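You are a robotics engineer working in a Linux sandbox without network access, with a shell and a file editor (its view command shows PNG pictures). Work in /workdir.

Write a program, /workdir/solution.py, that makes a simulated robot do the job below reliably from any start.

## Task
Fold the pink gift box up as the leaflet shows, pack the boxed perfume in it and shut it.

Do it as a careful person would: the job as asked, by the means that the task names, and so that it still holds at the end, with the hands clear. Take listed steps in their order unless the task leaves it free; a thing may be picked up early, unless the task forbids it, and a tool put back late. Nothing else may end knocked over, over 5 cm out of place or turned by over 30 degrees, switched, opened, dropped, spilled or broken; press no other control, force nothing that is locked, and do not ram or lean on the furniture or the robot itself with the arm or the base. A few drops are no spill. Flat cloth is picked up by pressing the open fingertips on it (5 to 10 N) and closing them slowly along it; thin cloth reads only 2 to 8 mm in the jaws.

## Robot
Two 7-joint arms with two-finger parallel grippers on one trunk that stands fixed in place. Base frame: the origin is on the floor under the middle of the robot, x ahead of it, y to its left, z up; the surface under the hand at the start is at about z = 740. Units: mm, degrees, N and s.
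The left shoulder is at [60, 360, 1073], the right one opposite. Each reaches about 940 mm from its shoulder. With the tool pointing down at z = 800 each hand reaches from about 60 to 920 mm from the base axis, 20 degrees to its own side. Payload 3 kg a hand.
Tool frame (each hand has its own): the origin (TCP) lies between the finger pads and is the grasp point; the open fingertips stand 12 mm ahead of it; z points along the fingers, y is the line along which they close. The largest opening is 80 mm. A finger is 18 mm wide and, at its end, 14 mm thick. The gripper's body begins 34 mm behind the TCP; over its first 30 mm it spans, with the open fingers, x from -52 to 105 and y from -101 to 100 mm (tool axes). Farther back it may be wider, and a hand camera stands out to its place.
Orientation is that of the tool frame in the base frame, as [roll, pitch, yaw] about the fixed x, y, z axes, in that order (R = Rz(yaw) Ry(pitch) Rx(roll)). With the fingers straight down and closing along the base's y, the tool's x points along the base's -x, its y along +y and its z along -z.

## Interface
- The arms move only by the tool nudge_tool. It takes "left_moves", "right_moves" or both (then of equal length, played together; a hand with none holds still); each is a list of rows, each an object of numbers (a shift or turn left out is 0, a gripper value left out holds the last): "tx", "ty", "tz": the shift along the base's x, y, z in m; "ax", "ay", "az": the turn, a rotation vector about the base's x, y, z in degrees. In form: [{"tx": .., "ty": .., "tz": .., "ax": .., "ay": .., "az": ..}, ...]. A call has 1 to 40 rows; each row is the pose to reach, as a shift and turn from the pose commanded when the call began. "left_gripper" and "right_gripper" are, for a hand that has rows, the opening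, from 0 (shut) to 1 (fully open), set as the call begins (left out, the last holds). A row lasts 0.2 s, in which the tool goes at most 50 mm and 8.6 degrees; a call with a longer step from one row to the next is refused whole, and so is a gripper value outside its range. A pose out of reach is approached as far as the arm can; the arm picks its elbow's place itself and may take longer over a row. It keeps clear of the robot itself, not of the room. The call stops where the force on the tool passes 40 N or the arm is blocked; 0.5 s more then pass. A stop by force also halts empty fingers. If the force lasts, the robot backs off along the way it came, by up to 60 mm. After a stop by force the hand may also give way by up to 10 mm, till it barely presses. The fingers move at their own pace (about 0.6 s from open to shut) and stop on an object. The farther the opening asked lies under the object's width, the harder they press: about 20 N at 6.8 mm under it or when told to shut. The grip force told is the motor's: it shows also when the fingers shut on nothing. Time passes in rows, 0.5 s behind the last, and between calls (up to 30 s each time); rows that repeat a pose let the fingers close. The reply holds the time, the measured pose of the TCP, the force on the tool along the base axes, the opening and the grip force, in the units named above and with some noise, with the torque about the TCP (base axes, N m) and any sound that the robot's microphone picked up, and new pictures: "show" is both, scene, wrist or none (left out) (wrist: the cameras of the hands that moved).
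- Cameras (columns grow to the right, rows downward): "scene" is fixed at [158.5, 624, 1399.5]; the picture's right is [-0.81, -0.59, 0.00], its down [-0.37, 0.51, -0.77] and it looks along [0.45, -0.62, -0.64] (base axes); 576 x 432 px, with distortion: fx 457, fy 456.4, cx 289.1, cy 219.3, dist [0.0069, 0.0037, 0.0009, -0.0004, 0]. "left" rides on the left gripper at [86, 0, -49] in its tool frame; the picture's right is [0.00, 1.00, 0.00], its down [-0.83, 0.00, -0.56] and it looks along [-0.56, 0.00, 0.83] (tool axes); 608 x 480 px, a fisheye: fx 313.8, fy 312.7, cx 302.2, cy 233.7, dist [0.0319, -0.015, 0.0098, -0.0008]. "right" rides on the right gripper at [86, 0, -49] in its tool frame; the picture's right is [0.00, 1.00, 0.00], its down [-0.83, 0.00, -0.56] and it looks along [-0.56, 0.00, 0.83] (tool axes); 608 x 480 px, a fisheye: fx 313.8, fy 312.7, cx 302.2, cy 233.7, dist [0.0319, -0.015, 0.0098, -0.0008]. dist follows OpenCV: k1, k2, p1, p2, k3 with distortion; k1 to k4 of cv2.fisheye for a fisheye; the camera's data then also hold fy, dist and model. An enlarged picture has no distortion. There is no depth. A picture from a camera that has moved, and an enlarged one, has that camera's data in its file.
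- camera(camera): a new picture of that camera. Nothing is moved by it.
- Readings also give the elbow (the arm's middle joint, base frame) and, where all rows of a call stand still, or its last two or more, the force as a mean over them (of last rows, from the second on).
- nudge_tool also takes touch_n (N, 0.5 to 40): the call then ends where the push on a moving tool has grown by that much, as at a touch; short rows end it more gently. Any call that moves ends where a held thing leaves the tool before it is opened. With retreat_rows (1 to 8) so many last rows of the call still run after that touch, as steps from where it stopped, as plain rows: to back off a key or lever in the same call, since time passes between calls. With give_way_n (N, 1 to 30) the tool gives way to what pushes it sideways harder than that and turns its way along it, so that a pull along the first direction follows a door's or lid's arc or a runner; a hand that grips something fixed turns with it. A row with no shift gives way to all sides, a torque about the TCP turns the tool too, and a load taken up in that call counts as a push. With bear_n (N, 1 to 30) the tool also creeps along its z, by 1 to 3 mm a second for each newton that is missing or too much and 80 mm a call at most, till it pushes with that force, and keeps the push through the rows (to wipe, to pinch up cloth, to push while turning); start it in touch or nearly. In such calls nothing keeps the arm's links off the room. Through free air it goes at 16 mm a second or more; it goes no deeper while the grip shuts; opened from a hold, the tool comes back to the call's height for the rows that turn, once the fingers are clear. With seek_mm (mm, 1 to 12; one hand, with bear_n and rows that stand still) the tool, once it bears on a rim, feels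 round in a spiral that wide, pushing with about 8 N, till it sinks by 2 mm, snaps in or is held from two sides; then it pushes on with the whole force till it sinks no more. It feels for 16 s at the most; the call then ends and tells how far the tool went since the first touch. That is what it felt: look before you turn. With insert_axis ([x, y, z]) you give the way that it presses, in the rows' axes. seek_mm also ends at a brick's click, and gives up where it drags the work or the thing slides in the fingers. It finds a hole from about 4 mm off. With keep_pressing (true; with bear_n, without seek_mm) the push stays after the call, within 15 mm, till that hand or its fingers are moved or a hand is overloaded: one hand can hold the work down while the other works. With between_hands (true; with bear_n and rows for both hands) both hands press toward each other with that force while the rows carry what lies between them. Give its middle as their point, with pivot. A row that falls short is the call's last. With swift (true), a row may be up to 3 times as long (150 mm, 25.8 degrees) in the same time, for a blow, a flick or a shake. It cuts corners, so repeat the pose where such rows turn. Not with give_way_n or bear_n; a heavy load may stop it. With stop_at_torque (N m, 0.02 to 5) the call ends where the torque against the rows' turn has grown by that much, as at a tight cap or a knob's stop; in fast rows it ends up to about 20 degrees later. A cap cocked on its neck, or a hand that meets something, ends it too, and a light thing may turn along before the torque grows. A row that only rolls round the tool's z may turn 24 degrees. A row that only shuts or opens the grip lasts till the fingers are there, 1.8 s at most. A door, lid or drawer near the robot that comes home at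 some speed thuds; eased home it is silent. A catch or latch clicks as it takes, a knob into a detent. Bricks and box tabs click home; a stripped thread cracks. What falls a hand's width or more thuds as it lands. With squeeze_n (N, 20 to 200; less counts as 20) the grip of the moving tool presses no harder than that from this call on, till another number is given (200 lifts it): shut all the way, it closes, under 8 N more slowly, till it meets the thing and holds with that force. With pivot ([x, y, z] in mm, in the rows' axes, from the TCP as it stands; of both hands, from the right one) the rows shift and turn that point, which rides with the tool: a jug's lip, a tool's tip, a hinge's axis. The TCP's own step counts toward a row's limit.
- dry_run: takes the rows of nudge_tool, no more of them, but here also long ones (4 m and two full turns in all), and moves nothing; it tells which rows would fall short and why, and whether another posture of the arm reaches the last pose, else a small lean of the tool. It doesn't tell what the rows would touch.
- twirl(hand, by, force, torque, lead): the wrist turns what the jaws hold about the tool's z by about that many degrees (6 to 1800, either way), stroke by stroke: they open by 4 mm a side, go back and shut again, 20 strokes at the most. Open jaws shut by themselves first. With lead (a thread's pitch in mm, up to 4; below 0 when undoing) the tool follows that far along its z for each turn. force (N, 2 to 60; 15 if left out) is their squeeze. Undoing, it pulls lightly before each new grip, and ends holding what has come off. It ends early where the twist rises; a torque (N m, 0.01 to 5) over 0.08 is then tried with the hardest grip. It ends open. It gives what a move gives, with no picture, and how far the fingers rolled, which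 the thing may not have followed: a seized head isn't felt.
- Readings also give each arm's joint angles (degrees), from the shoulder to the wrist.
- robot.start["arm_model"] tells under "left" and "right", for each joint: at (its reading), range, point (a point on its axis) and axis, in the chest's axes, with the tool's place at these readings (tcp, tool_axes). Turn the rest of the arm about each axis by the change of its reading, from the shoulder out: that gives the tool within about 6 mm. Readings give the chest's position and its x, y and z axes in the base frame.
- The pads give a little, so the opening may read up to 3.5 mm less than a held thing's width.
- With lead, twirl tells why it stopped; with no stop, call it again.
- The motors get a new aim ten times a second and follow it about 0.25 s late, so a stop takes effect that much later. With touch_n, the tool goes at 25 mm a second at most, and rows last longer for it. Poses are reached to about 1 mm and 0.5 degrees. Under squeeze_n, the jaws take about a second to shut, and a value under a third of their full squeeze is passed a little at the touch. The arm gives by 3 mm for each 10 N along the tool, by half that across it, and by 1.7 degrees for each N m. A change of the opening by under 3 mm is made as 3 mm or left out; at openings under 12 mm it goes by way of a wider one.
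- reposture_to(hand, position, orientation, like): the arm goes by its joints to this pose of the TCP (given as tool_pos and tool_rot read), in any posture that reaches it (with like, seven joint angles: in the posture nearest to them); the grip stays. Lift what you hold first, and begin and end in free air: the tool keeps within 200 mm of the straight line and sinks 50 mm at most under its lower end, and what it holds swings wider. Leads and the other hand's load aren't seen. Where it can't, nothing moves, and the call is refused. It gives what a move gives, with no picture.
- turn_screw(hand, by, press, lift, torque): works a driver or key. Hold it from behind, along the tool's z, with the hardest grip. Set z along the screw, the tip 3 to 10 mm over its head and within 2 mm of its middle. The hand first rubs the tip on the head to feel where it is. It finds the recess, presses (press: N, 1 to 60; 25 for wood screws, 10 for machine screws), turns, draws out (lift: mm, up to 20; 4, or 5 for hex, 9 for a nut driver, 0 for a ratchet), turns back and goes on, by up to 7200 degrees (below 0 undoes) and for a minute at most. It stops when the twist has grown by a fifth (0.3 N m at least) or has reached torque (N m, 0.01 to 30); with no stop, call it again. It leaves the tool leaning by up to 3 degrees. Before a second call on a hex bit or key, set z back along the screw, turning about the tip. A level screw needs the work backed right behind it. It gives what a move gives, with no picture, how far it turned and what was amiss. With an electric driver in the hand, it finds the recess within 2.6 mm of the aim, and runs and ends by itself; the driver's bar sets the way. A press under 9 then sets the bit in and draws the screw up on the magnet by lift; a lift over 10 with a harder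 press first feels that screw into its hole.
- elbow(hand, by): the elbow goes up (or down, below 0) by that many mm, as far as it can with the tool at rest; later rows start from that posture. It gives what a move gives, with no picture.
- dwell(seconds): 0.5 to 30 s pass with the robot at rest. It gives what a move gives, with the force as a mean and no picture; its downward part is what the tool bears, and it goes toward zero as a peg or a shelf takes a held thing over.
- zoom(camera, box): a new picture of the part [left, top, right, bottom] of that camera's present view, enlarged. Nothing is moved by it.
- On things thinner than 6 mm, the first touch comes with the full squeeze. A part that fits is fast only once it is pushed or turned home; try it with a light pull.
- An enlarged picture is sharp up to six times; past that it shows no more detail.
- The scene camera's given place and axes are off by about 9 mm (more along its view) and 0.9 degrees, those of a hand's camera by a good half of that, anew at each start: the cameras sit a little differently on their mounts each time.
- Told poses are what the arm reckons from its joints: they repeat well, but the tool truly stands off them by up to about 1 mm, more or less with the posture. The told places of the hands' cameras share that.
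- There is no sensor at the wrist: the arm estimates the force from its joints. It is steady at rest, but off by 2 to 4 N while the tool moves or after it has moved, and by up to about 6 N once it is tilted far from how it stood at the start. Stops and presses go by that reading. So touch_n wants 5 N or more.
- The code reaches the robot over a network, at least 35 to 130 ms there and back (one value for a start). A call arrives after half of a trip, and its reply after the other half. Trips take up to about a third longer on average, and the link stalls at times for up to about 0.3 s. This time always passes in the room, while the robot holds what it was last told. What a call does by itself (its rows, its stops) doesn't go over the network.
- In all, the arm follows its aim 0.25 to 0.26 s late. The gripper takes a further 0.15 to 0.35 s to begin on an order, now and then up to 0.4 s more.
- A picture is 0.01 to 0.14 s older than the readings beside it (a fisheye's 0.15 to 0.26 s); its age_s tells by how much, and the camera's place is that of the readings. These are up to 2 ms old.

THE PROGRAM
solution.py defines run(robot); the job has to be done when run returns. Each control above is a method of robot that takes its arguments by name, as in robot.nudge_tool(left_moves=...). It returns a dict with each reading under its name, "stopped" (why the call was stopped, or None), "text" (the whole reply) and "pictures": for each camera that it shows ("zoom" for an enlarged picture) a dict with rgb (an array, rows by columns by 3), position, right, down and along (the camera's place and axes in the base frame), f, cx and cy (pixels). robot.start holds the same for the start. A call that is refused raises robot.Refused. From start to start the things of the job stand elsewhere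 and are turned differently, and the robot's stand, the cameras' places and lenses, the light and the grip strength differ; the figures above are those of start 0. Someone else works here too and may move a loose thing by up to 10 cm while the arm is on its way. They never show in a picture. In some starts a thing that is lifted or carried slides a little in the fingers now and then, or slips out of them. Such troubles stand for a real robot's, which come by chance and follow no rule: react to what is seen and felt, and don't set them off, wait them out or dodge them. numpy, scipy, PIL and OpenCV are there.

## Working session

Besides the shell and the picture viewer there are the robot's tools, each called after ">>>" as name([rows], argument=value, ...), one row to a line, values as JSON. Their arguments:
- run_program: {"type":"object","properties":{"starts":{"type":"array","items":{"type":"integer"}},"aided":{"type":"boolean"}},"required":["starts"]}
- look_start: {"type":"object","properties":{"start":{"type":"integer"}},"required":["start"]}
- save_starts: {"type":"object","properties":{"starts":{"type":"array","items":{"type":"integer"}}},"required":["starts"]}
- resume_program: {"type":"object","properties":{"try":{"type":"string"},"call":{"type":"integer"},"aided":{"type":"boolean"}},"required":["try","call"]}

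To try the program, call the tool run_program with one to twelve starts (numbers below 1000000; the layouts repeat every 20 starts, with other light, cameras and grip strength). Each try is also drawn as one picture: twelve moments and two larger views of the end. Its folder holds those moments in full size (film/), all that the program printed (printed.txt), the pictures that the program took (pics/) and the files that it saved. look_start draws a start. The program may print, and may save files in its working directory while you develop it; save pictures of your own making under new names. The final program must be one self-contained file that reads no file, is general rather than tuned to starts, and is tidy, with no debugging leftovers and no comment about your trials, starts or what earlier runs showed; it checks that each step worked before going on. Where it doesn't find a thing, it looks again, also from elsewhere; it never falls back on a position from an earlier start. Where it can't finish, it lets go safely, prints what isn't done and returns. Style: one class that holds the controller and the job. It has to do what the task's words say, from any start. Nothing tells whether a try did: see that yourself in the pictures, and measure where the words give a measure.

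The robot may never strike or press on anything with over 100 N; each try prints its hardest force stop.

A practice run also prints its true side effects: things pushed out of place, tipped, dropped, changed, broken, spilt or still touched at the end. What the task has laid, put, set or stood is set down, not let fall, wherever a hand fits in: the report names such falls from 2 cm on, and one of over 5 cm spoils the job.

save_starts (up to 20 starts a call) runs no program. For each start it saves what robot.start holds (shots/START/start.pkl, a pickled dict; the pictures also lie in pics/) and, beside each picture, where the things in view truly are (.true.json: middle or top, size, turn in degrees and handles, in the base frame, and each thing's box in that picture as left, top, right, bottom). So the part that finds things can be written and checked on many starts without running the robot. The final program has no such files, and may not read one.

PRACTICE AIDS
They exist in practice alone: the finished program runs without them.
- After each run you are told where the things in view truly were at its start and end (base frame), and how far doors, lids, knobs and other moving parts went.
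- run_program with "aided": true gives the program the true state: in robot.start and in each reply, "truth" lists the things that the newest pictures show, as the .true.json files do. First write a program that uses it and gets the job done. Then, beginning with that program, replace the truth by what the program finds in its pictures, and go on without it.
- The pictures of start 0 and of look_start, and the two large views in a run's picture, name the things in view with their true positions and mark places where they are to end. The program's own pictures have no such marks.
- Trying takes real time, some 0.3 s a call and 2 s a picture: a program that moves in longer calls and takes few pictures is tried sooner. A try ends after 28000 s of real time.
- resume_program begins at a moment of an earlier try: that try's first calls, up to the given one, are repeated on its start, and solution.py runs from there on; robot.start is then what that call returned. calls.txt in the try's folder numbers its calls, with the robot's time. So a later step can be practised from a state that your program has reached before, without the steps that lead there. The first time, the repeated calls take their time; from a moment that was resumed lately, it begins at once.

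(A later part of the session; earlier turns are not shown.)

```bash
cd /workdir; ls; ls runs | tail -5; cat exp/lib.py; cat mk.sh p.sh
```

```text
exp
mk.sh
p.sh
pics
runs
shots
sim
solution.py
start0
tools
view
024_start0
025_start0
026_start0
027_start0
028_start0
import numpy as np, cv2, pickle, json
from scipy.spatial.transform import Rotation as Rot, Slerp
np.set_printoptions(precision=1,suppress=True,linewidth=200)
A=np.array
def fm(v,n=1): return ','.join(f'{x+0:.{n}f}' for x in v)
def unit(v):
    v=A(v,float);return v/np.linalg.norm(v)
def rx(d): return Rot.from_euler('x',d,degrees=True).as_matrix()
def ry(d): return Rot.from_euler('y',d,degrees=True).as_matrix()
def rz(d): return Rot.from_euler('z',d,degrees=True).as_matrix()
def frame(z,x):
    z=unit(z);x=A(x,float);x=unit(x-z*(x@z));return np.column_stack([x,np.cross(z,x),z])
DOWN=frame([0,0,-1],[-1,0,0])
L,R_='left','right'
def ang(Ra,Rb): return np.degrees(np.linalg.norm(Rot.from_matrix(Ra@Rb.T).as_rotvec()))
class Ctl:
    def __init__(s,robot):
        s.robot=robot;s.last=robot.start;s.cmd={h:s.meas(h) for h in (L,R_)};s.T={};s.n=0
        s.note(robot.start)
    def note(s,r):
        if 'left_tool_pos' in r: s.last=r
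        s.now={}
        for t in r.get('truth',[]) or []:
            n=t['name'].replace('pink gift box ','');s.T[n]=t;s.now[n]=t
        return r
    def meas(s,h):
        return A(s.last[h+'_tool_pos'],float),Rot.from_euler('xyz',s.last[h+'_tool_rot'],degrees=True).as_matrix()
    def setbox(s,x,y,yaw,z=740.):
        s.bo=A([x,y,z],float);s.bR=rz(yaw)
    def W(s,p,R=None):
        return (s.bo+s.bR@A(p,float),s.bR@R) if R is not None else s.bo+s.bR@A(p,float)
    def B(s,p): return s.bR.T@(A(p,float)-s.bo)
    def rows(s,paths,step,astep):
        n=max(len(p) for p in paths.values())
        cur={h:s.cmd[h] for h in paths};out={h:[] for h in paths}
        for i in range(n):
            k=1;tg={}
            for h,p in paths.items():
                tg[h]=p[min(i,len(p)-1)]
                k=max(k,int(np.ceil(np.linalg.norm(tg[h][0]-cur[h][0])/step-1e-6)),int(np.ceil(ang(tg[h][1],cur[h][1])/astep-1e-6)))
            for h in paths:
                rv=Rot.from_matrix(tg[h][1]@cur[h][1].T).as_rotvec()
                for j in range(1,k+1):
                    out[h].append((cur[h][0]+(tg[h][0]-cur[h][0])*j/k,Rot.from_rotvec(rv*j/k).as_matrix()@cur[h][1]))
                cur[h]=tg[h]
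        return out
    def enc(s,h,poses):
        p0,R0=s.cmd[h];o=[]
        for p,R in poses:
            d=(p-p0)/1000;rv=Rot.from_matrix(R@R0.T).as_rotvec(degrees=True)
            o.append(dict(tx=float(d[0]),ty=float(d[1]),tz=float(d[2]),ax=float(rv[0]),ay=float(rv[1]),az=float(rv[2])))
        return o
    def go(s,left=None,right=None,step=40,astep=8,gl=None,gr=None,show=None,tag='',free=False,**kw):
        paths={}
        for h,p,g in ((L,left,gl),(R_,right,gr)):
            if p is None and g is not None: p=[s.cmd[h]]*4
            if p is not None: paths[h]=[p] if isinstance(p,tuple) else list(p)
        rows=s.rows(paths,step,astep);n=len(next(iter(rows.values())));i=0
        while i<n:
            j=min(n,i+40)
            for k in range(i,j):
                if any(ang(rows[h][k][1],s.cmd[h][1])>170 for h in rows): j=k;break
            a=dict(kw)
            for h in rows: a[h+'_moves']=s.enc(h,rows[h][i:j])
            if gl is not None: a['left_gripper']=gl/80
            if gr is not None: a['right_gripper']=gr/80
            if show and j==n: a['show']=show
            r=s.note(s.robot.nudge_tool(**a));s.n+=1
            for h in rows: s.cmd[h]=rows[h][j-1]
            i=j
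            soft=any(k in kw for k in ('bear_n','give_way_n'))
            if r['stopped'] or soft:
                for h in rows: s.cmd[h]=s.meas(h)
            else:
                for h in rows:
                    if np.linalg.norm(s.meas(h)[0]-s.cmd[h][0])>8: print('  OFF',h,s.meas(h)[0]-s.cmd[h][0],round(ang(s.meas(h)[1],s.cmd[h][1])),r['text'][:300].split('clock')[0])
            if r['stopped']: break
        if tag is not None or r['stopped']: s.report(tag,list(rows),r)
        if free:
            for h in rows: s.cmd[h]=s.meas(h)
        return r
    def report(s,tag,hs,r):
        o=f'[{s.n}] {tag} t={r["clock"]:.0f}'
        for h in hs:
            if hasattr(s,'bo'): o+=f' {h[0].upper()} p={fm(s.B(s.meas(h)[0]),0)} e={fm(s.bR.T@(s.meas(h)[0]-s.cmd[h][0]))} F={fm(s.bR.T@A(r[h+"_wrist_force"]),0)} o={r[h+"_opening"]:.0f}'
            else: o+=f' {h[0].upper()} p={s.meas(h)[0]} F={r[h+"_wrist_force"]}'
        if r['stopped']: o+=' STOP '+str(r['stopped']).replace('the force on the tool changed by as much as was asked','touch').split(';')[0][:110]
        for k in r:
            if 'sound' in k or 'heard' in k: o+=f' {k}={r[k]}'
        print(o,s.angles(False) if s.now else '')
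    SHORT={'front wall':'F','back wall':'B','lid':'LID','tuck flap':'TUCK','left front ear':'lfe','right front ear':'rfe','left back ear':'lbe','right back ear':'rbe','left outer wall':'lo','right outer wall':'ro','left wall top':'lt','right wall top':'rt','left inner wall':'li','right inner wall':'ri','left lid wing':'lw','right lid wing':'rw'}
    def angles(s,pr=True):
        o=' '.join(f'{v}={s.now[k]["now"]:.0f}' for k,v in s.SHORT.items() if k in s.now and abs(s.now[k]['now'])>0.5)
        b=s.now.get('pink gift box')
        o=f"| {o} | {fm(b['centre'],0)} {b['yaw']:.0f} {b['tilt']}" if b else '| '+o
        if pr: print('      ',o)
        return o
    def cam(s,c='scene'):
        r=s.note(s.robot.camera(camera=c));s.n+=1;print(f'[{s.n}] cam {c}');s.angles();return r
    def zoom(s,c,box):
        s.n+=1;return s.note(s.robot.zoom(camera=c,box=[int(b) for b in box]))
    def dwell(s,t):
        s.n+=1;r=s.note(s.robot.dwell(seconds=t));s.report('dwell',[L,R_],r);return r
def project(pic,P):
    P=np.atleast_2d(P)-A(pic['position']);x=P@A(pic['right']);y=P@A(pic['down']);z=P@A(pic['along'])
    f=pic['f'];fy=pic.get('fy',f);d=pic.get('dist')
    if pic.get('model')=='fisheye':
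        r=np.hypot(x,y)+1e-12;t=np.arctan2(r,z);t=t*(1+d[0]*t**2+d[1]*t**4+d[2]*t**6+d[3]*t**8);u=x/r*t;v=y/r*t
    else:
        u=x/z;v=y/z
        if d is not None:
            r2=u*u+v*v;k=1+d[0]*r2+d[1]*r2**2+d[4]*r2**3
            u,v=u*k+2*d[2]*u*v+d[3]*(r2+2*u*u),v*k+d[2]*(r2+2*v*v)+2*d[3]*u*v
    return np.column_stack([pic['cx']+f*u,pic['cy']+fy*v])
def truebox(c):
    M={'pink gift box':('centre',(0,0)),'front wall':('pivot',(0.15,-54)),'back wall':('pivot',(-0.1,54)),'left outer wall':('pivot',(-88.3,-0.3)),'right outer wall':('pivot',(88.25,0.05)),'inside':('top',(-0.1,3.9))}
    a=[];b=[]
    for n,(k,p) in M.items():
        if n in c.now: a.append(p);b.append(c.now[n][k][:2])
    for n,p,par in (('left wall top',(-146.2,-0.5),['left outer wall']),('right wall top',(146.3,0.2),['right outer wall']),('lid',(-0.3,111.9),['back wall'])):
        if n in c.now and all(q in c.now for q in par):
            t=np.radians(c.now[par[0]]['now']);p0=A(M[par[0]][1]);a.append(p0+(A(p)-p0)*np.cos(t));b.append(c.now[n]['pivot'][:2])
    a=A(a);b=A(b);a0=a-a.mean(0);b0=b-b.mean(0)
    y=np.degrees(np.arctan2((a0[:,0]*b0[:,1]-a0[:,1]*b0[:,0]).sum(),(a0*b0).sum()))
    o=b.mean(0)-rz(y)[:2,:2]@a.mean(0);c.setbox(o[0],o[1],y);return A([o[0],o[1],y])
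def sind(a): return np.sin(np.radians(a))
def cosd(a): return np.cos(np.radians(a))
def hand(cam,lean=0,toward=0):
    return Rot.from_rotvec(A([-sind(toward),cosd(toward),0])*lean,degrees=True).as_matrix()@frame([0,0,-1],[cosd(cam),sind(cam),0])
def _at(s,p,R,loc=(0,0,12)): return s.W(A(p,float)-R@A(loc,float),R)
Ctl.at=_at
def _up(s,h,z): return (s.cmd[h][0]+A([0,0,z]),s.cmd[h][1])
Ctl.up=_up
def _yawof(s,h):
    R=s.bR.T@s.cmd[h][1];z=R[:,2];ax=np.cross(z,[0,0,-1]);n=np.linalg.norm(ax)
    if n>1e-9: R=Rot.from_rotvec(ax/n*np.arctan2(n,-z[2])).as_matrix()@R
    a=np.degrees(np.arctan2(R[1,0],R[0,0]));lo=-345 if h==L else -195
    return (a-lo)%360+lo
def _travel(s,h,tgt,z=130):
    """up, over (turning the safe way round), to above the target"""
    p0,R0=s.cmd[h];a0=_yawof(s,h);keep=s.cmd[h];s.cmd[h]=tgt;a1=_yawof(s,h);s.cmd[h]=keep
    zz=max(740+z,tgt[0][2]);pa=A([p0[0],p0[1],max(zz,p0[2])]);pb=A([tgt[0][0],tgt[0][1],zz])
    Rm=s.bR@hand((a0+a1)/2) if abs(a1-a0)>100 else Rot.from_rotvec(Rot.from_matrix(tgt[1]@R0.T).as_rotvec()/2).as_matrix()@R0
    return [(pa,R0),((pa+pb)/2,Rm),(pb,tgt[1])]
Ctl.travel=_travel

def dirw(c,v): return [float(x) for x in c.bR@unit(v)]
HINGE={'F':(None,(0,-54),(-1,0,0)),'B':(None,(0,54),(1,0,0)),'LID':('B',(0,111.9),(1,0,0)),'TUCK':('LID',(0,216.6),(1,0,0))}
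for _n,_s in (('l',-1),('r',1)):
    for _k,_p,_x in (('fe','F',85),('be','B',85),('o',None,88.3),('t',_n+'o',146.3),('i',_n+'t',153.05),('w','LID',77)): HINGE[_n+_k]=(_p,(_x*_s,0),(0,-_s,0))
def pframe(n,a):
    if n is None: return np.eye(3),A([0,0,1.5])
    par,pv,ax=HINGE[n];Rp,tp=pframe(par,a);r=Rot.from_rotvec(A(ax)*np.radians(a.get(n,0))).as_matrix();p=A([*pv,0.])
    return Rp@r,tp+Rp@(p-r@p)
def ppoint(n,a,p): R,t=pframe(n,a);return R@A(p,float)+t
def angs(c): return {v:c.T[k]['now'] for k,v in c.SHORT.items() if k in c.T}
SIDE={1:R_,-1:L};G={L:'gl',R_:'gr'};SN={1:'r',-1:'l'}
def mv(c,h,path,g=None,**kw): return c.go(**{h:path,G[h]:g},**kw)
def cam_az(h,a): return (a+345)%360-345 if h==L else (a+195)%360-195
class Kin:
    def __init__(s,m,chest,side):
        s.at=A(m['at']);s.lo,s.hi=A(m['range']).T;s.pt=A(m['point'])+chest;s.ax=A(m['axis']);s.ax/=np.linalg.norm(s.ax,axis=1)[:,None]
        s.tcp=A(m['tcp'])+chest;u,_,v=np.linalg.svd(A(m['tool_axes']).T);s.R=u@v;s.side=side
    def fk(s,q):
        R=np.eye(3);t=np.zeros(3);P=[];X=[];rs=Rot.from_rotvec(s.ax*np.radians(q-s.at)[:,None]).as_matrix()
        for i in range(7):
            P.append(R@s.pt[i]+t);X.append(R@s.ax[i]);t=t+R@(s.pt[i]-rs[i]@s.pt[i]);R=R@rs[i]
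        return R@s.tcp+t,R@s.R,A(P),A(X)
    def swivel(s,q):
        _,_,P,X=s.fk(A(q,float));d=unit(P[5]-P[1]);out=unit(np.cross(d,[0,0,1.]));up=np.cross(out,d);e=P[3]-P[1]
        return np.degrees(np.arctan2(s.side*e@out,e@up))
    def ik(s,q,p,R,sw=None,it=40):
        q=A(q,float).copy()
        for k in range(it):
            p0,R0,P,X=s.fk(q);e=np.r_[(p-p0)/300,Rot.from_matrix(R@R0.T).as_rotvec()];J=np.vstack([np.cross(X,p0-P).T/300,X.T])
            if sw is not None:
                a=s.swivel(q);e=np.r_[e,np.radians(sw-a)];J=np.vstack([J,[(s.swivel(q+d*0.1)-a)/0.1 for d in np.eye(7)]])
            dq=J.T@np.linalg.solve(J@J.T+1e-4*np.eye(len(e)),e);q+=np.degrees(dq)*min(1,0.3/(np.abs(dq).max()+1e-9))
            if np.linalg.norm(e)<1e-3: break
        return q
def kin(c,h): return Kin(c.robot.start['arm_model'][h] if 'arm_model' in c.robot.start else pickle.load(open('/workdir/shots/0/start.pkl','rb'))['arm_model'][h],A([0,0,1073.]),1 if h==R_ else -1)
def swing(c,h,pose,sw=55):
    k=kin(c,h);sd=k.side;q=k.ik([-30,55,80,125,-65,70,20],*pose,sw);q[6]=(q[6]+225)%360-225
    e=Rot.from_matrix(pose[1]).as_euler('xyz',degrees=True)
    r=c.note(c.robot.reposture_to(hand=h,position=[float(v) for v in pose[0]],orientation=[float(v) for v in e],like=[float(v) for v in q]));c.n+=1;c.cmd[h]=c.meas(h)
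    print('swing',h,fm(q,0),'got',fm(r[h+'_joint angles'],0),f"t={r['clock']:.0f}",r['stopped'] or '')
def joints(c): print('   q',*[f"{h[0]} {fm(c.last[h+'_joint angles'],0)} sw={kin(c,h).swivel(c.last[h+'_joint angles']):.0f}" for h in (L,R_)])
#!/bin/bash
cat "$@" > /workdir/solution.py
#!/bin/bash
d=$(ls -d /workdir/runs/* | tail -${1:-1} | head -1); echo $d; cut -c1-${2:-230} $d/printed.txt
```

```bash
cd /workdir; cat exp/s0.py exp/s1.py exp/s2.py exp/s3.py; cat exp/e15.py exp/e18.py; tail -15 runs/028_start0/calls.txt | cut -c1-200
```

```text
def square(c,tx,ty):
    truebox(c);R=hand(-90)
    P=lambda s,z:c.at([s*178,0,z],R)
    c.go(left=c.travel(L,P(-1,60),100),right=c.travel(R_,P(1,60),100),gl=0,gr=0,tag=None)
    c.go(left=[P(-1,z) for z in (30,12,5,2,0)],right=[P(1,z) for z in (30,12,5,2,0)],tag=None)
    y0=np.degrees(np.arctan2(c.bR[1,0],c.bR[0,0]));o0=c.bo.copy();pl=[];pr=[]
    for t in np.linspace(0,1,7)[1:]:
        c.setbox(o0[0]+(tx-o0[0])*t,o0[1]+(ty-o0[1])*t,y0+(-90-y0)*t);pl.append(P(-1,0));pr.append(P(1,0))
    c.go(left=pl,right=pr,step=20,astep=5,tag='drag')
    c.go(left=c.up(L,40),right=c.up(R_,40),tag=None,free=True);truebox(c)
def hold(c,h,p,R,n=25,loc=(0,0,12),k=0.6):
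    c.go(**{h:[c.at([p[0],p[1],z],R,loc) for z in (12,6,4,3)]},tag=None)
    ax=unit(k*c.cmd[h][1][:,2]+(1-k)*A([0,0,-1.]))
    c.go(**{h:[c.cmd[h]]*5},bear_n=n,insert_axis=[float(v) for v in ax],keep_pressing=True,tag='hold');truebox(c)
def front_hold(c):
    R=hand(-270,20,90)
    c.go(left=c.travel(L,c.at([-30,26,30],R),30),right=c.travel(R_,c.at([45,-135,40],hand(-90)),100),gl=80,gr=0,tag=None)
    hold(c,L,[-30,26],R,loc=(6,0,12))
OUT=A([(-211,-38),(-211,38),(-124,194),(-63,264),(63,264),(124,194),(211,38),(211,-38),(135,-94),(110,-107.5),(85,-112.3),(-85,-112.3),(-110,-107.5),(-135,-94)],float)
def place(c):
    truebox(c);P=OUT@c.bR[:2,:2].T+c.bo[:2];pf=c.T['boxed perfume']['centre']
    return max(P[:,0].min()+112.3-10,410),max(c.bo[1],pf[1]+320)
def face(hinge,b,r,sg=-1,t=1.5):
    """(y,z) of the point r along a wall's outer face"""
    return hinge+sg*(r*cosd(b)+t*sind(b)),1.5+r*sind(b)-t*cosd(b)
def front_lift(c):
    RL=hand(-270,24,90)
    P=lambda y,z,l=0:c.at([38,y,z],hand(0,l,-90),(0,-13.5,12))
    c.go(left=c.travel(L,c.at([-24,0,30],RL),30),right=c.travel(R_,P(-135,30),60),gl=80,gr=0,tag=None,free=True)
    hold(c,L,[-24,0],RL,loc=(6,0,12))
    c.go(right=[P(-125,20),P(-118,8),P(-117,2),P(-116,0.6),P(-113,0.6),P(-111,0.6),P(-111,0.6)],tag=None)
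    aa=[0]*6+[4,9,15,22,30,38,45,50]
    c.go(right=[P(-54-57*cosd(a),0.6+57*sind(a),np.clip(a-15,0,15)) for a in aa],bear_n=10,insert_axis=dirw(c,[0,1,0]),tag='lift')
    c.dwell(1)
    c.go(right=P(-130,40,10),tag='off',free=True);truebox(c)
def front_fold(c,tops=(147,)):
    R=hand(-90,20,-90);RL=hand(-270,20,90)
    Q=lambda b:c.at([50,*face(-54,b,np.interp(b,[8,45],[52,48]))],R,(-8.7,0,12))
    c.go(left=[c.up(L,25),c.at([-30,26,20],RL)],right=[c.cmd[R_],c.at([50,-125,30],R,(-8.7,0,12))],tag=None,free=True)
    hold(c,L,[-30,26],RL,loc=(6,0,12));a=8
    c.go(right=[c.at([50,-122,z],R,(-8.7,0,12)) for z in (12,7.5)],tag=None)
    for top in tops:
        c.go(right=[Q(b) for b in np.linspace(a,top,int((top-a)/14)+2)],step=30,tag=f'fold {top}')
        c.dwell(5);a=60
        c.go(right=[Q(b) for b in np.linspace(top,a,6)],step=30,tag='off')
    print(truebox(c))
def back_lift(c):
    RH=hand(-90,20,-90);R=hand(-90)
    P=lambda x,a:c.at([x,54+178*cosd(a),0.6+178*sind(a)],R,(0,(13.5+15)*np.sign(R[0,1]),12))
    c.go(left=c.up(L,60),right=c.up(R_,80),tag=None,free=True);truebox(c)
    c.go(left=c.travel(L,P(-80,8),90),gl=30,tag=None,free=True)
    c.go(right=c.travel(R_,c.at([25,-2,30],RH),110),gr=80,tag=None,free=True)
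    hold(c,R_,[25,-2],RH,n=28,loc=(6,0,12))
    c.go(left=[P(-78,3),P(-77,0.6),P(-76,0)]+[P(-66,0)]*3,tag='pre')
    c.go(left=[P(-66,a) for a in (2,5,9,14,20)],tag='lift')
    c.go(left=[P(-66,a) for a in range(28,109,10)],tag='lift');c.dwell(1.5)
    c.go(left=[P(-66,a) for a in (95,80,68)]+[P(-100,68)],tag='off',free=True);print(truebox(c))
def side_press(c,s,n=25):
    h=SIDE[s];RH=hand(90*s-90)
    mv(c,h,c.travel(h,c.at([184*s,0,30],RH),90),66,tag=None,free=True);truebox(c)
    hold(c,h,[184*s,0],RH,n=n)
def back_fold(c,top=149):
    Q=lambda b,r,l:c.at([-10,*face(54,b,r,1)],hand(-90,l,90),(8.7,0,12))
    b0=angs(c)['B'];t=ppoint('TUCK',angs(c),[0,268,-1.5]);R=hand(-90)
    E=lambda y,z:c.at([-10,y,z],R,(8.7,0,12))
    mv(c,L,c.travel(L,E(t[1]+10,t[2]+20),t[2]+50)+[E(t[1]+10,t[2]-15)],0,tag='behind',free=True)
    c.go(left=[E(54+213*cosd(b),1.5+213*sind(b)-15) for b in np.arange(b0,86,8)]+[Q(b,195,(b-85)*1.4) for b in (95,105)],tag='push')
    c.go(left=[Q(b,r,32) for b,r in ((112,170),(118,140),(123,110),(127,80),(130,60),(133,48))],step=20,tag='down')
    c.go(left=[Q(b,48,32) for b in np.linspace(136,top,4)],tag='over');c.dwell(5)
    c.go(left=[Q(b,r,32) for b,r in ((135,48),(122,60),(115,100),(105,140),(90,190),(75,205))],tag='off',free=True);print(truebox(c))
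def ear_pt(c,s,wall,a,r,z):
    """outer face of the ear, r from its crease, at height z"""
    sg=1 if wall=='B' else -1;y0=sg*(54+(z-1.5)/np.tan(np.radians(82)))
    return A([s*(85+r*cosd(a)+1.5*sind(a)),y0-sg*(r*sind(a)-1.5*cosd(a)),z])
def back_ear(c,s,top=150):
    h=SIDE[s];g=50
    def P(a,r,z,t,gap=0):
        az=90*s-90-s*t;R=hand(az,np.interp(t,[0,90],[25,16]),az)
        return c.at(ear_pt(c,s,'B',a,r,z)+gap*A([s*sind(t),cosd(t),0]),R,(-8.7*np.clip((abs(a-t)+5)/15,0,1)*(a>=t),-s*g/2,12))
    p=P(-8,85,25,0,8)
    mv(c,h,c.travel(h,(p[0]+A([0,0,30]),p[1]),250)+[p,P(-8,45,13,0,8)],g,tag=None,free=True)
    mv(c,h,[P(a,41,13,0) for a in (-5,10,25,40,55,62)],tag='low');c.dwell(1)
    mv(c,h,[P(40,41,13,0),P(20,41,14,0),P(20,41,27,10)]+[P(a,40,27,a-10) for a in (35,50,65)],tag='mid')
    mv(c,h,[P(a,np.interp(a,[65,100],[40,36]),np.interp(a,[90,110],[27,30]),min(a-10,90)) for a in np.linspace(75,top,8)],tag='ear');c.dwell(4)
    mv(c,h,[P(a,37,30,90) for a in np.linspace(top,90,5)]+[P(90,37,30,90,9)],tag=None)
    mv(c,h,(c.cmd[h][0]+c.bR@A([0,-20,45]),c.cmd[h][1]),tag='out',free=True)
def front_ear(c,s,top=152):
    h=SIDE[s];g=40;az=90*s-90;R=hand(az,25,az)
    def P(a,r,z,gap=0):
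        return c.at(ear_pt(c,s,'F',a,r,z)+A([0,-gap,0]),R,(-8.7,-s*(g/2+np.interp(a,[75,105],[13.5,0])),12))
    mv(c,h,[P(-8,41,80,10),P(-8,41,30,10),P(-8,41,13,10)],g,tag=None,free=True)
    mv(c,h,[P(a,41,13) for a in (-5,10,25,40,55,70,80)],tag='low');c.dwell(1)
    mv(c,h,[P(55,41,13),P(35,41,14),P(35,41,31)]+[P(a,41,31) for a in (50,65,80)],tag='mid')
    mv(c,h,[P(a,np.interp(a,[80,110],[41,34]),31) for a in np.linspace(90,top,7)],tag='ear');c.dwell(4)
    mv(c,h,[P(a,36,31) for a in np.linspace(top,70,6)]+[P(70,36,80)],tag='out',free=True)
def ears(c,s):
    back_ear(c,s);front_ear(c,s);truebox(c)
def wall_hold(c,s):
    h=SIDE[s];az=90*s-90;R=hand(az,25,az);P=lambda d,y=-54:c.at([s*(48+d*sind(25)),y,30+d*cosd(25)],R)
    mv(c,h,c.travel(h,P(50,-60),110)+[P(0,-60),P(0)],40,tag=None,free=True)
    mv(c,h,None,0,squeeze_n=30,tag=None)
    mv(c,h,[c.cmd[h]]*6,bear_n=15,insert_axis=[0,0,-1],keep_pressing=True,tag='hold');truebox(c)
def side_lift(c,s,g=0):
    h=SIDE[s];R=hand(-90)
    P=lambda r,a,dz=0:c.at([s*(88.3+r*cosd(a)),-28,0.6+dz+r*sind(a)],R,(0,s*(g/2+13.5),12))
    mv(c,h,c.travel(h,P(135,0,30),100)+[P(131,0,8),P(129,0,2),P(128,0),P(128,0)],g,tag=None,free=True)
    mv(c,h,[P(124,0,-0.6)]+[P(119.5,0,-0.6)]*3,tag='pre')
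    mv(c,h,[P(119,a) for a in (2,5,9,14,20)],tag='lift')
    mv(c,h,[P(119,a) for a in (28,36,44,52,60)],tag='lift');c.dwell(3)
    mv(c,h,[P(119,50),P(121,40),P(135,33),P(150,30)],tag='off');truebox(c)
def raise_back(c,h):
    s=1 if h==R_ else -1;E=lambda y,z:c.at([30*s,y,z],hand(-90),(8.7,0,12))
    mv(c,h,c.travel(h,E(165,240),250)+[E(165,183),E(100,190),E(50,195),E(30,195)],0,tag='raise',free=True);c.dwell(2)
    mv(c,h,[E(110,195),E(110,250)],tag='off')
def side_roll(c,s):
    h=SIDE[s];R=hand(-90);g=48;n=SN[s];a=angs(c)
    P=lambda u,z,g=g:c.at([s*u,0,z],R,(0,s*(g/2+13.5),12))
    t=ppoint(n+'i',a,[s*209,0,-1.5]);u0,z0=s*t[0],t[2];b0=np.degrees(np.arctan2(z0-1.5,u0-88.3));r0=np.hypot(z0-1.5,u0-88.3)
    mv(c,h,[P(u0+15,max(z0,c.B(c.cmd[h][0])[2]),0),P(u0+8,z0-12,0)],0,tag='behind',free=True)
    mv(c,h,[P(88.3+(r0-5)*cosd(b),1.5+r0*sind(b)-12,0) for b in np.arange(b0,90,8)]+[P(89,110,0)],tag='up');c.dwell(2)
    mv(c,h,[P(130,102,0),P(155,98,0)],tag=None);mv(c,h,[c.cmd[h]]*3+[P(130,102),P(89,110)],g,tag='up2')
    mv(c,h,[P(88.3+1.5*cosd(f)-51*sind(f),59.5+51*cosd(f)+1.5*sind(f)) for f in range(15,91,15)],tag='over');c.dwell(2)
    mv(c,h,[P(37.3,50)],tag='down')
    T=lambda g,z:c.at([s*(90.5-g/2),0,z],R)
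    mv(c,h,[T(40,50)]*3,40,tag='40');mv(c,h,[T(40,z) for z in (40,30,20)],tag='low')
    for g in (32,24,17,11): mv(c,h,[T(g,20)]*3,g,tag=str(g))
    mv(c,h,[T(11,20)]*6,0,squeeze_n=30,tag='squeeze');c.dwell(3)
    mv(c,h,[T(11,20)]*4,24,tag='open');mv(c,h,c.up(h,60),tag='out',show='wrist')
def run(robot):
    c=Ctl(robot);truebox(c)
    c.go(left=c.at([-150,60,300],hand(-90)),right=c.up(R_,40),tag=None,free=True)
    c.go(right=c.at([220,-30,200],hand(-90)),tag=None)
    swing(c,L,c.at([-200,0,260],hand(-150)));swing(c,R_,c.at([220,0,200],hand(-30)))
    side_press(c,1)
    ears(c,-1)
    side_press(c,-1);c.go(right=c.up(R_,40),tag=None,free=True)
    ears(c,1);joints(c)
    side_press(c,1);c.go(left=c.up(L,40),tag=None,free=True);raise_back(c,L)
    mv(c,L,c.at([-200,40,250],hand(-150)),tag=None)
    wall_hold(c,-1);c.go(right=c.up(R_,40),tag=None,free=True);side_lift(c,1);joints(c)
    side_roll(c,1)
def run(robot):
    c=Ctl(robot);truebox(c);h=R_;s=1;R=hand(-90)
    T=lambda g,z:c.at([s*(90.5-g/2),0,z],R)
    def tx(r): print('    ',r['text'].split('clock')[0][:200],[k for k in r if k not in robot.start])
    for n in (10,18,28):
        tx(mv(c,h,[c.cmd[h]]*8,bear_n=n,tag=f'bear {n}'))
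    r=c.cam('right');robot.zoom(camera='right',box=[200,250,400,480])
    tx(mv(c,h,[c.cmd[h]]*4,12,tag='loosen'))
    tx(mv(c,h,[c.cmd[h]]*10,bear_n=25,tag=f'bear'))
    tx(mv(c,h,[c.cmd[h]]*6,0,squeeze_n=60,tag='squeeze'))
    tx(mv(c,h,[T(11,20)]*4,24,tag='open'));mv(c,h,c.up(h,60),tag='out',show='wrist')
112 252.6 s nudge_tool
113 253.8 s nudge_tool
114 254.9 s nudge_tool
115 256.2 s nudge_tool
116 257.9 s nudge_tool
117 260.1 s nudge_tool
118 262.2 s nudge_tool
119 264.4 s nudge_tool
120 264.4 s camera
121 264.5 s zoom
122 266.8 s nudge_tool
123 269.6 s nudge_tool
124 271.7 s nudge_tool
125 273.1 s nudge_tool
126 274.0 s nudge_tool
```

```bash
cd /workdir; ls runs/028_start0 runs/028_start0/film runs/028_start0/pics; cat runs/028_start0/printed.txt | cut -c1-220; cat sim/go.py; cat /tmp/t.py; wc -l sim/*.py tools/*.py
```

```text
runs/028_start0:
calls.txt
film
film.png
pics
printed.txt
solution.py

runs/028_start0/film:
00_94s.png
01_109s.png
02_117s.png
03_133s.png
04_148s.png
05_160s.png
06_180s.png
07_192s.png
08_217s.png
09_242s.png
10_255s.png
11_274s.png

runs/028_start0/pics:
156_right.json
156_right.png
157_zoom.json
157_zoom.png
163_right.json
163_right.png
[1] bear 10 t=260 R p=85,-1,32 e=0.0,0.0,0.0 F=4,-2,10 o=9 | F=90 B=84 LID=1 lfe=84 rfe=90 lbe=83 rbe=90 lo=1 ro=90 rt=69 ri=111 | 525,155,741 -87 0
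      []
[2] bear 18 t=262 R p=85,-1,32 e=0.0,0.0,0.0 F=8,-5,19 o=9 | F=90 B=84 LID=1 lfe=84 rfe=90 lbe=83 rbe=90 lo=1 ro=90 rt=69 ri=111 | 525,155,741 -87 0
      []
[3] bear 28 t=264 R p=85,-0,28 e=0.0,0.0,0.0 F=12,-2,28 o=10 heard=click, click | F=90 B=87 LID=1 lfe=84 rfe=90 lbe=83 rbe=90 lo=1 ro=90 rt=80 ri=100 | 525,155,741 -87 0
      ['heard']
[4] cam right
       | F=90 B=87 LID=1 lfe=84 rfe=90 lbe=83 rbe=90 lo=1 ro=90 rt=80 ri=100 | 525,155,741 -87 0
[5] loosen t=267 R p=84,0,28 e=-0.3,0.1,0.1 F=1,2,3 o=12 | F=90 B=88 LID=1 lfe=84 rfe=90 lbe=83 rbe=90 lo=1 ro=90 rt=80 ri=99 | 525,156,742 -87 0
      []
[6] bear t=270 R p=83,0,26 e=0.0,0.0,0.0 F=5,-3,26 o=13 | F=90 B=88 LID=1 lfe=84 rfe=90 lbe=83 rbe=90 lo=1 ro=90 rt=90 ri=91 | 525,156,741 -87 0
      []
[7] squeeze t=272 R p=85,0,27 e=1.5,-0.1,0.1 F=7,-4,23 o=10 | F=90 B=88 LID=1 lfe=84 rfe=90 lbe=83 rbe=90 lo=1 ro=90 rt=91 ri=90 | 525,156,741 -87 0
      []
[8] open t=273 R p=85,0,27 e=-0.1,0.0,-5.4 F=1,-0,10 o=24 | F=90 B=88 LID=1 lfe=84 rfe=90 lbe=83 rbe=90 lo=1 ro=90 rt=91 ri=90 | 525,156,741 -87 0
      []
  OFF right [ 0.4 -1.9 -9.9] 1 
[9] out t=274 R p=87,0,82 e=1.9,0.4,-9.9 F=-1,-1,-0 o=24 | F=90 B=88 LID=1 lfe=84 rfe=90 lbe=83 rbe=89 lo=1 ro=90 rt=90 ri=90 | 525,156,742 -87 0
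import sys,time;sys.path.insert(0,'/workdir/sim')
from mock import *
def code(*files):
    g={};exec(compile(''.join(open('/workdir/'+f).read() for f in files),'sol','exec'),g);return g
import sys;sys.path.insert(0,'/workdir/sim')
from go import *
m=Mock(0,pose=(523,156,-87),ang={'front wall':84,'back wall':82,'left front ear':-8,'right front ear':-8},mu_finger=0.6)
g=code('exp/lib.py','exp/s0.py','exp/s1.py','exp/s2.py','exp/s3.py','exp/e15.py');c=g['Ctl'](m);g['truebox'](c)
print(g['hand'](-90).round(2))
g['side_press'](c,1);m.start=m.reply(None);g['run'](m);m.save('/tmp/st3.pkl')
sheet(m.frames[5:],m.arm,'view/a.png',cols=6,az=-90,el=50,dist=900,at=(0,0,60),size=(320,280),f=700,arms=False)
    4 sim/go.py
  188 sim/mock.py
  106 sim/model.py
   32 tools/geom_fit.py
   18 tools/mont.py
   24 tools/ortho.py
   13 tools/plan_all.py
   12 tools/room.py
  397 total
```

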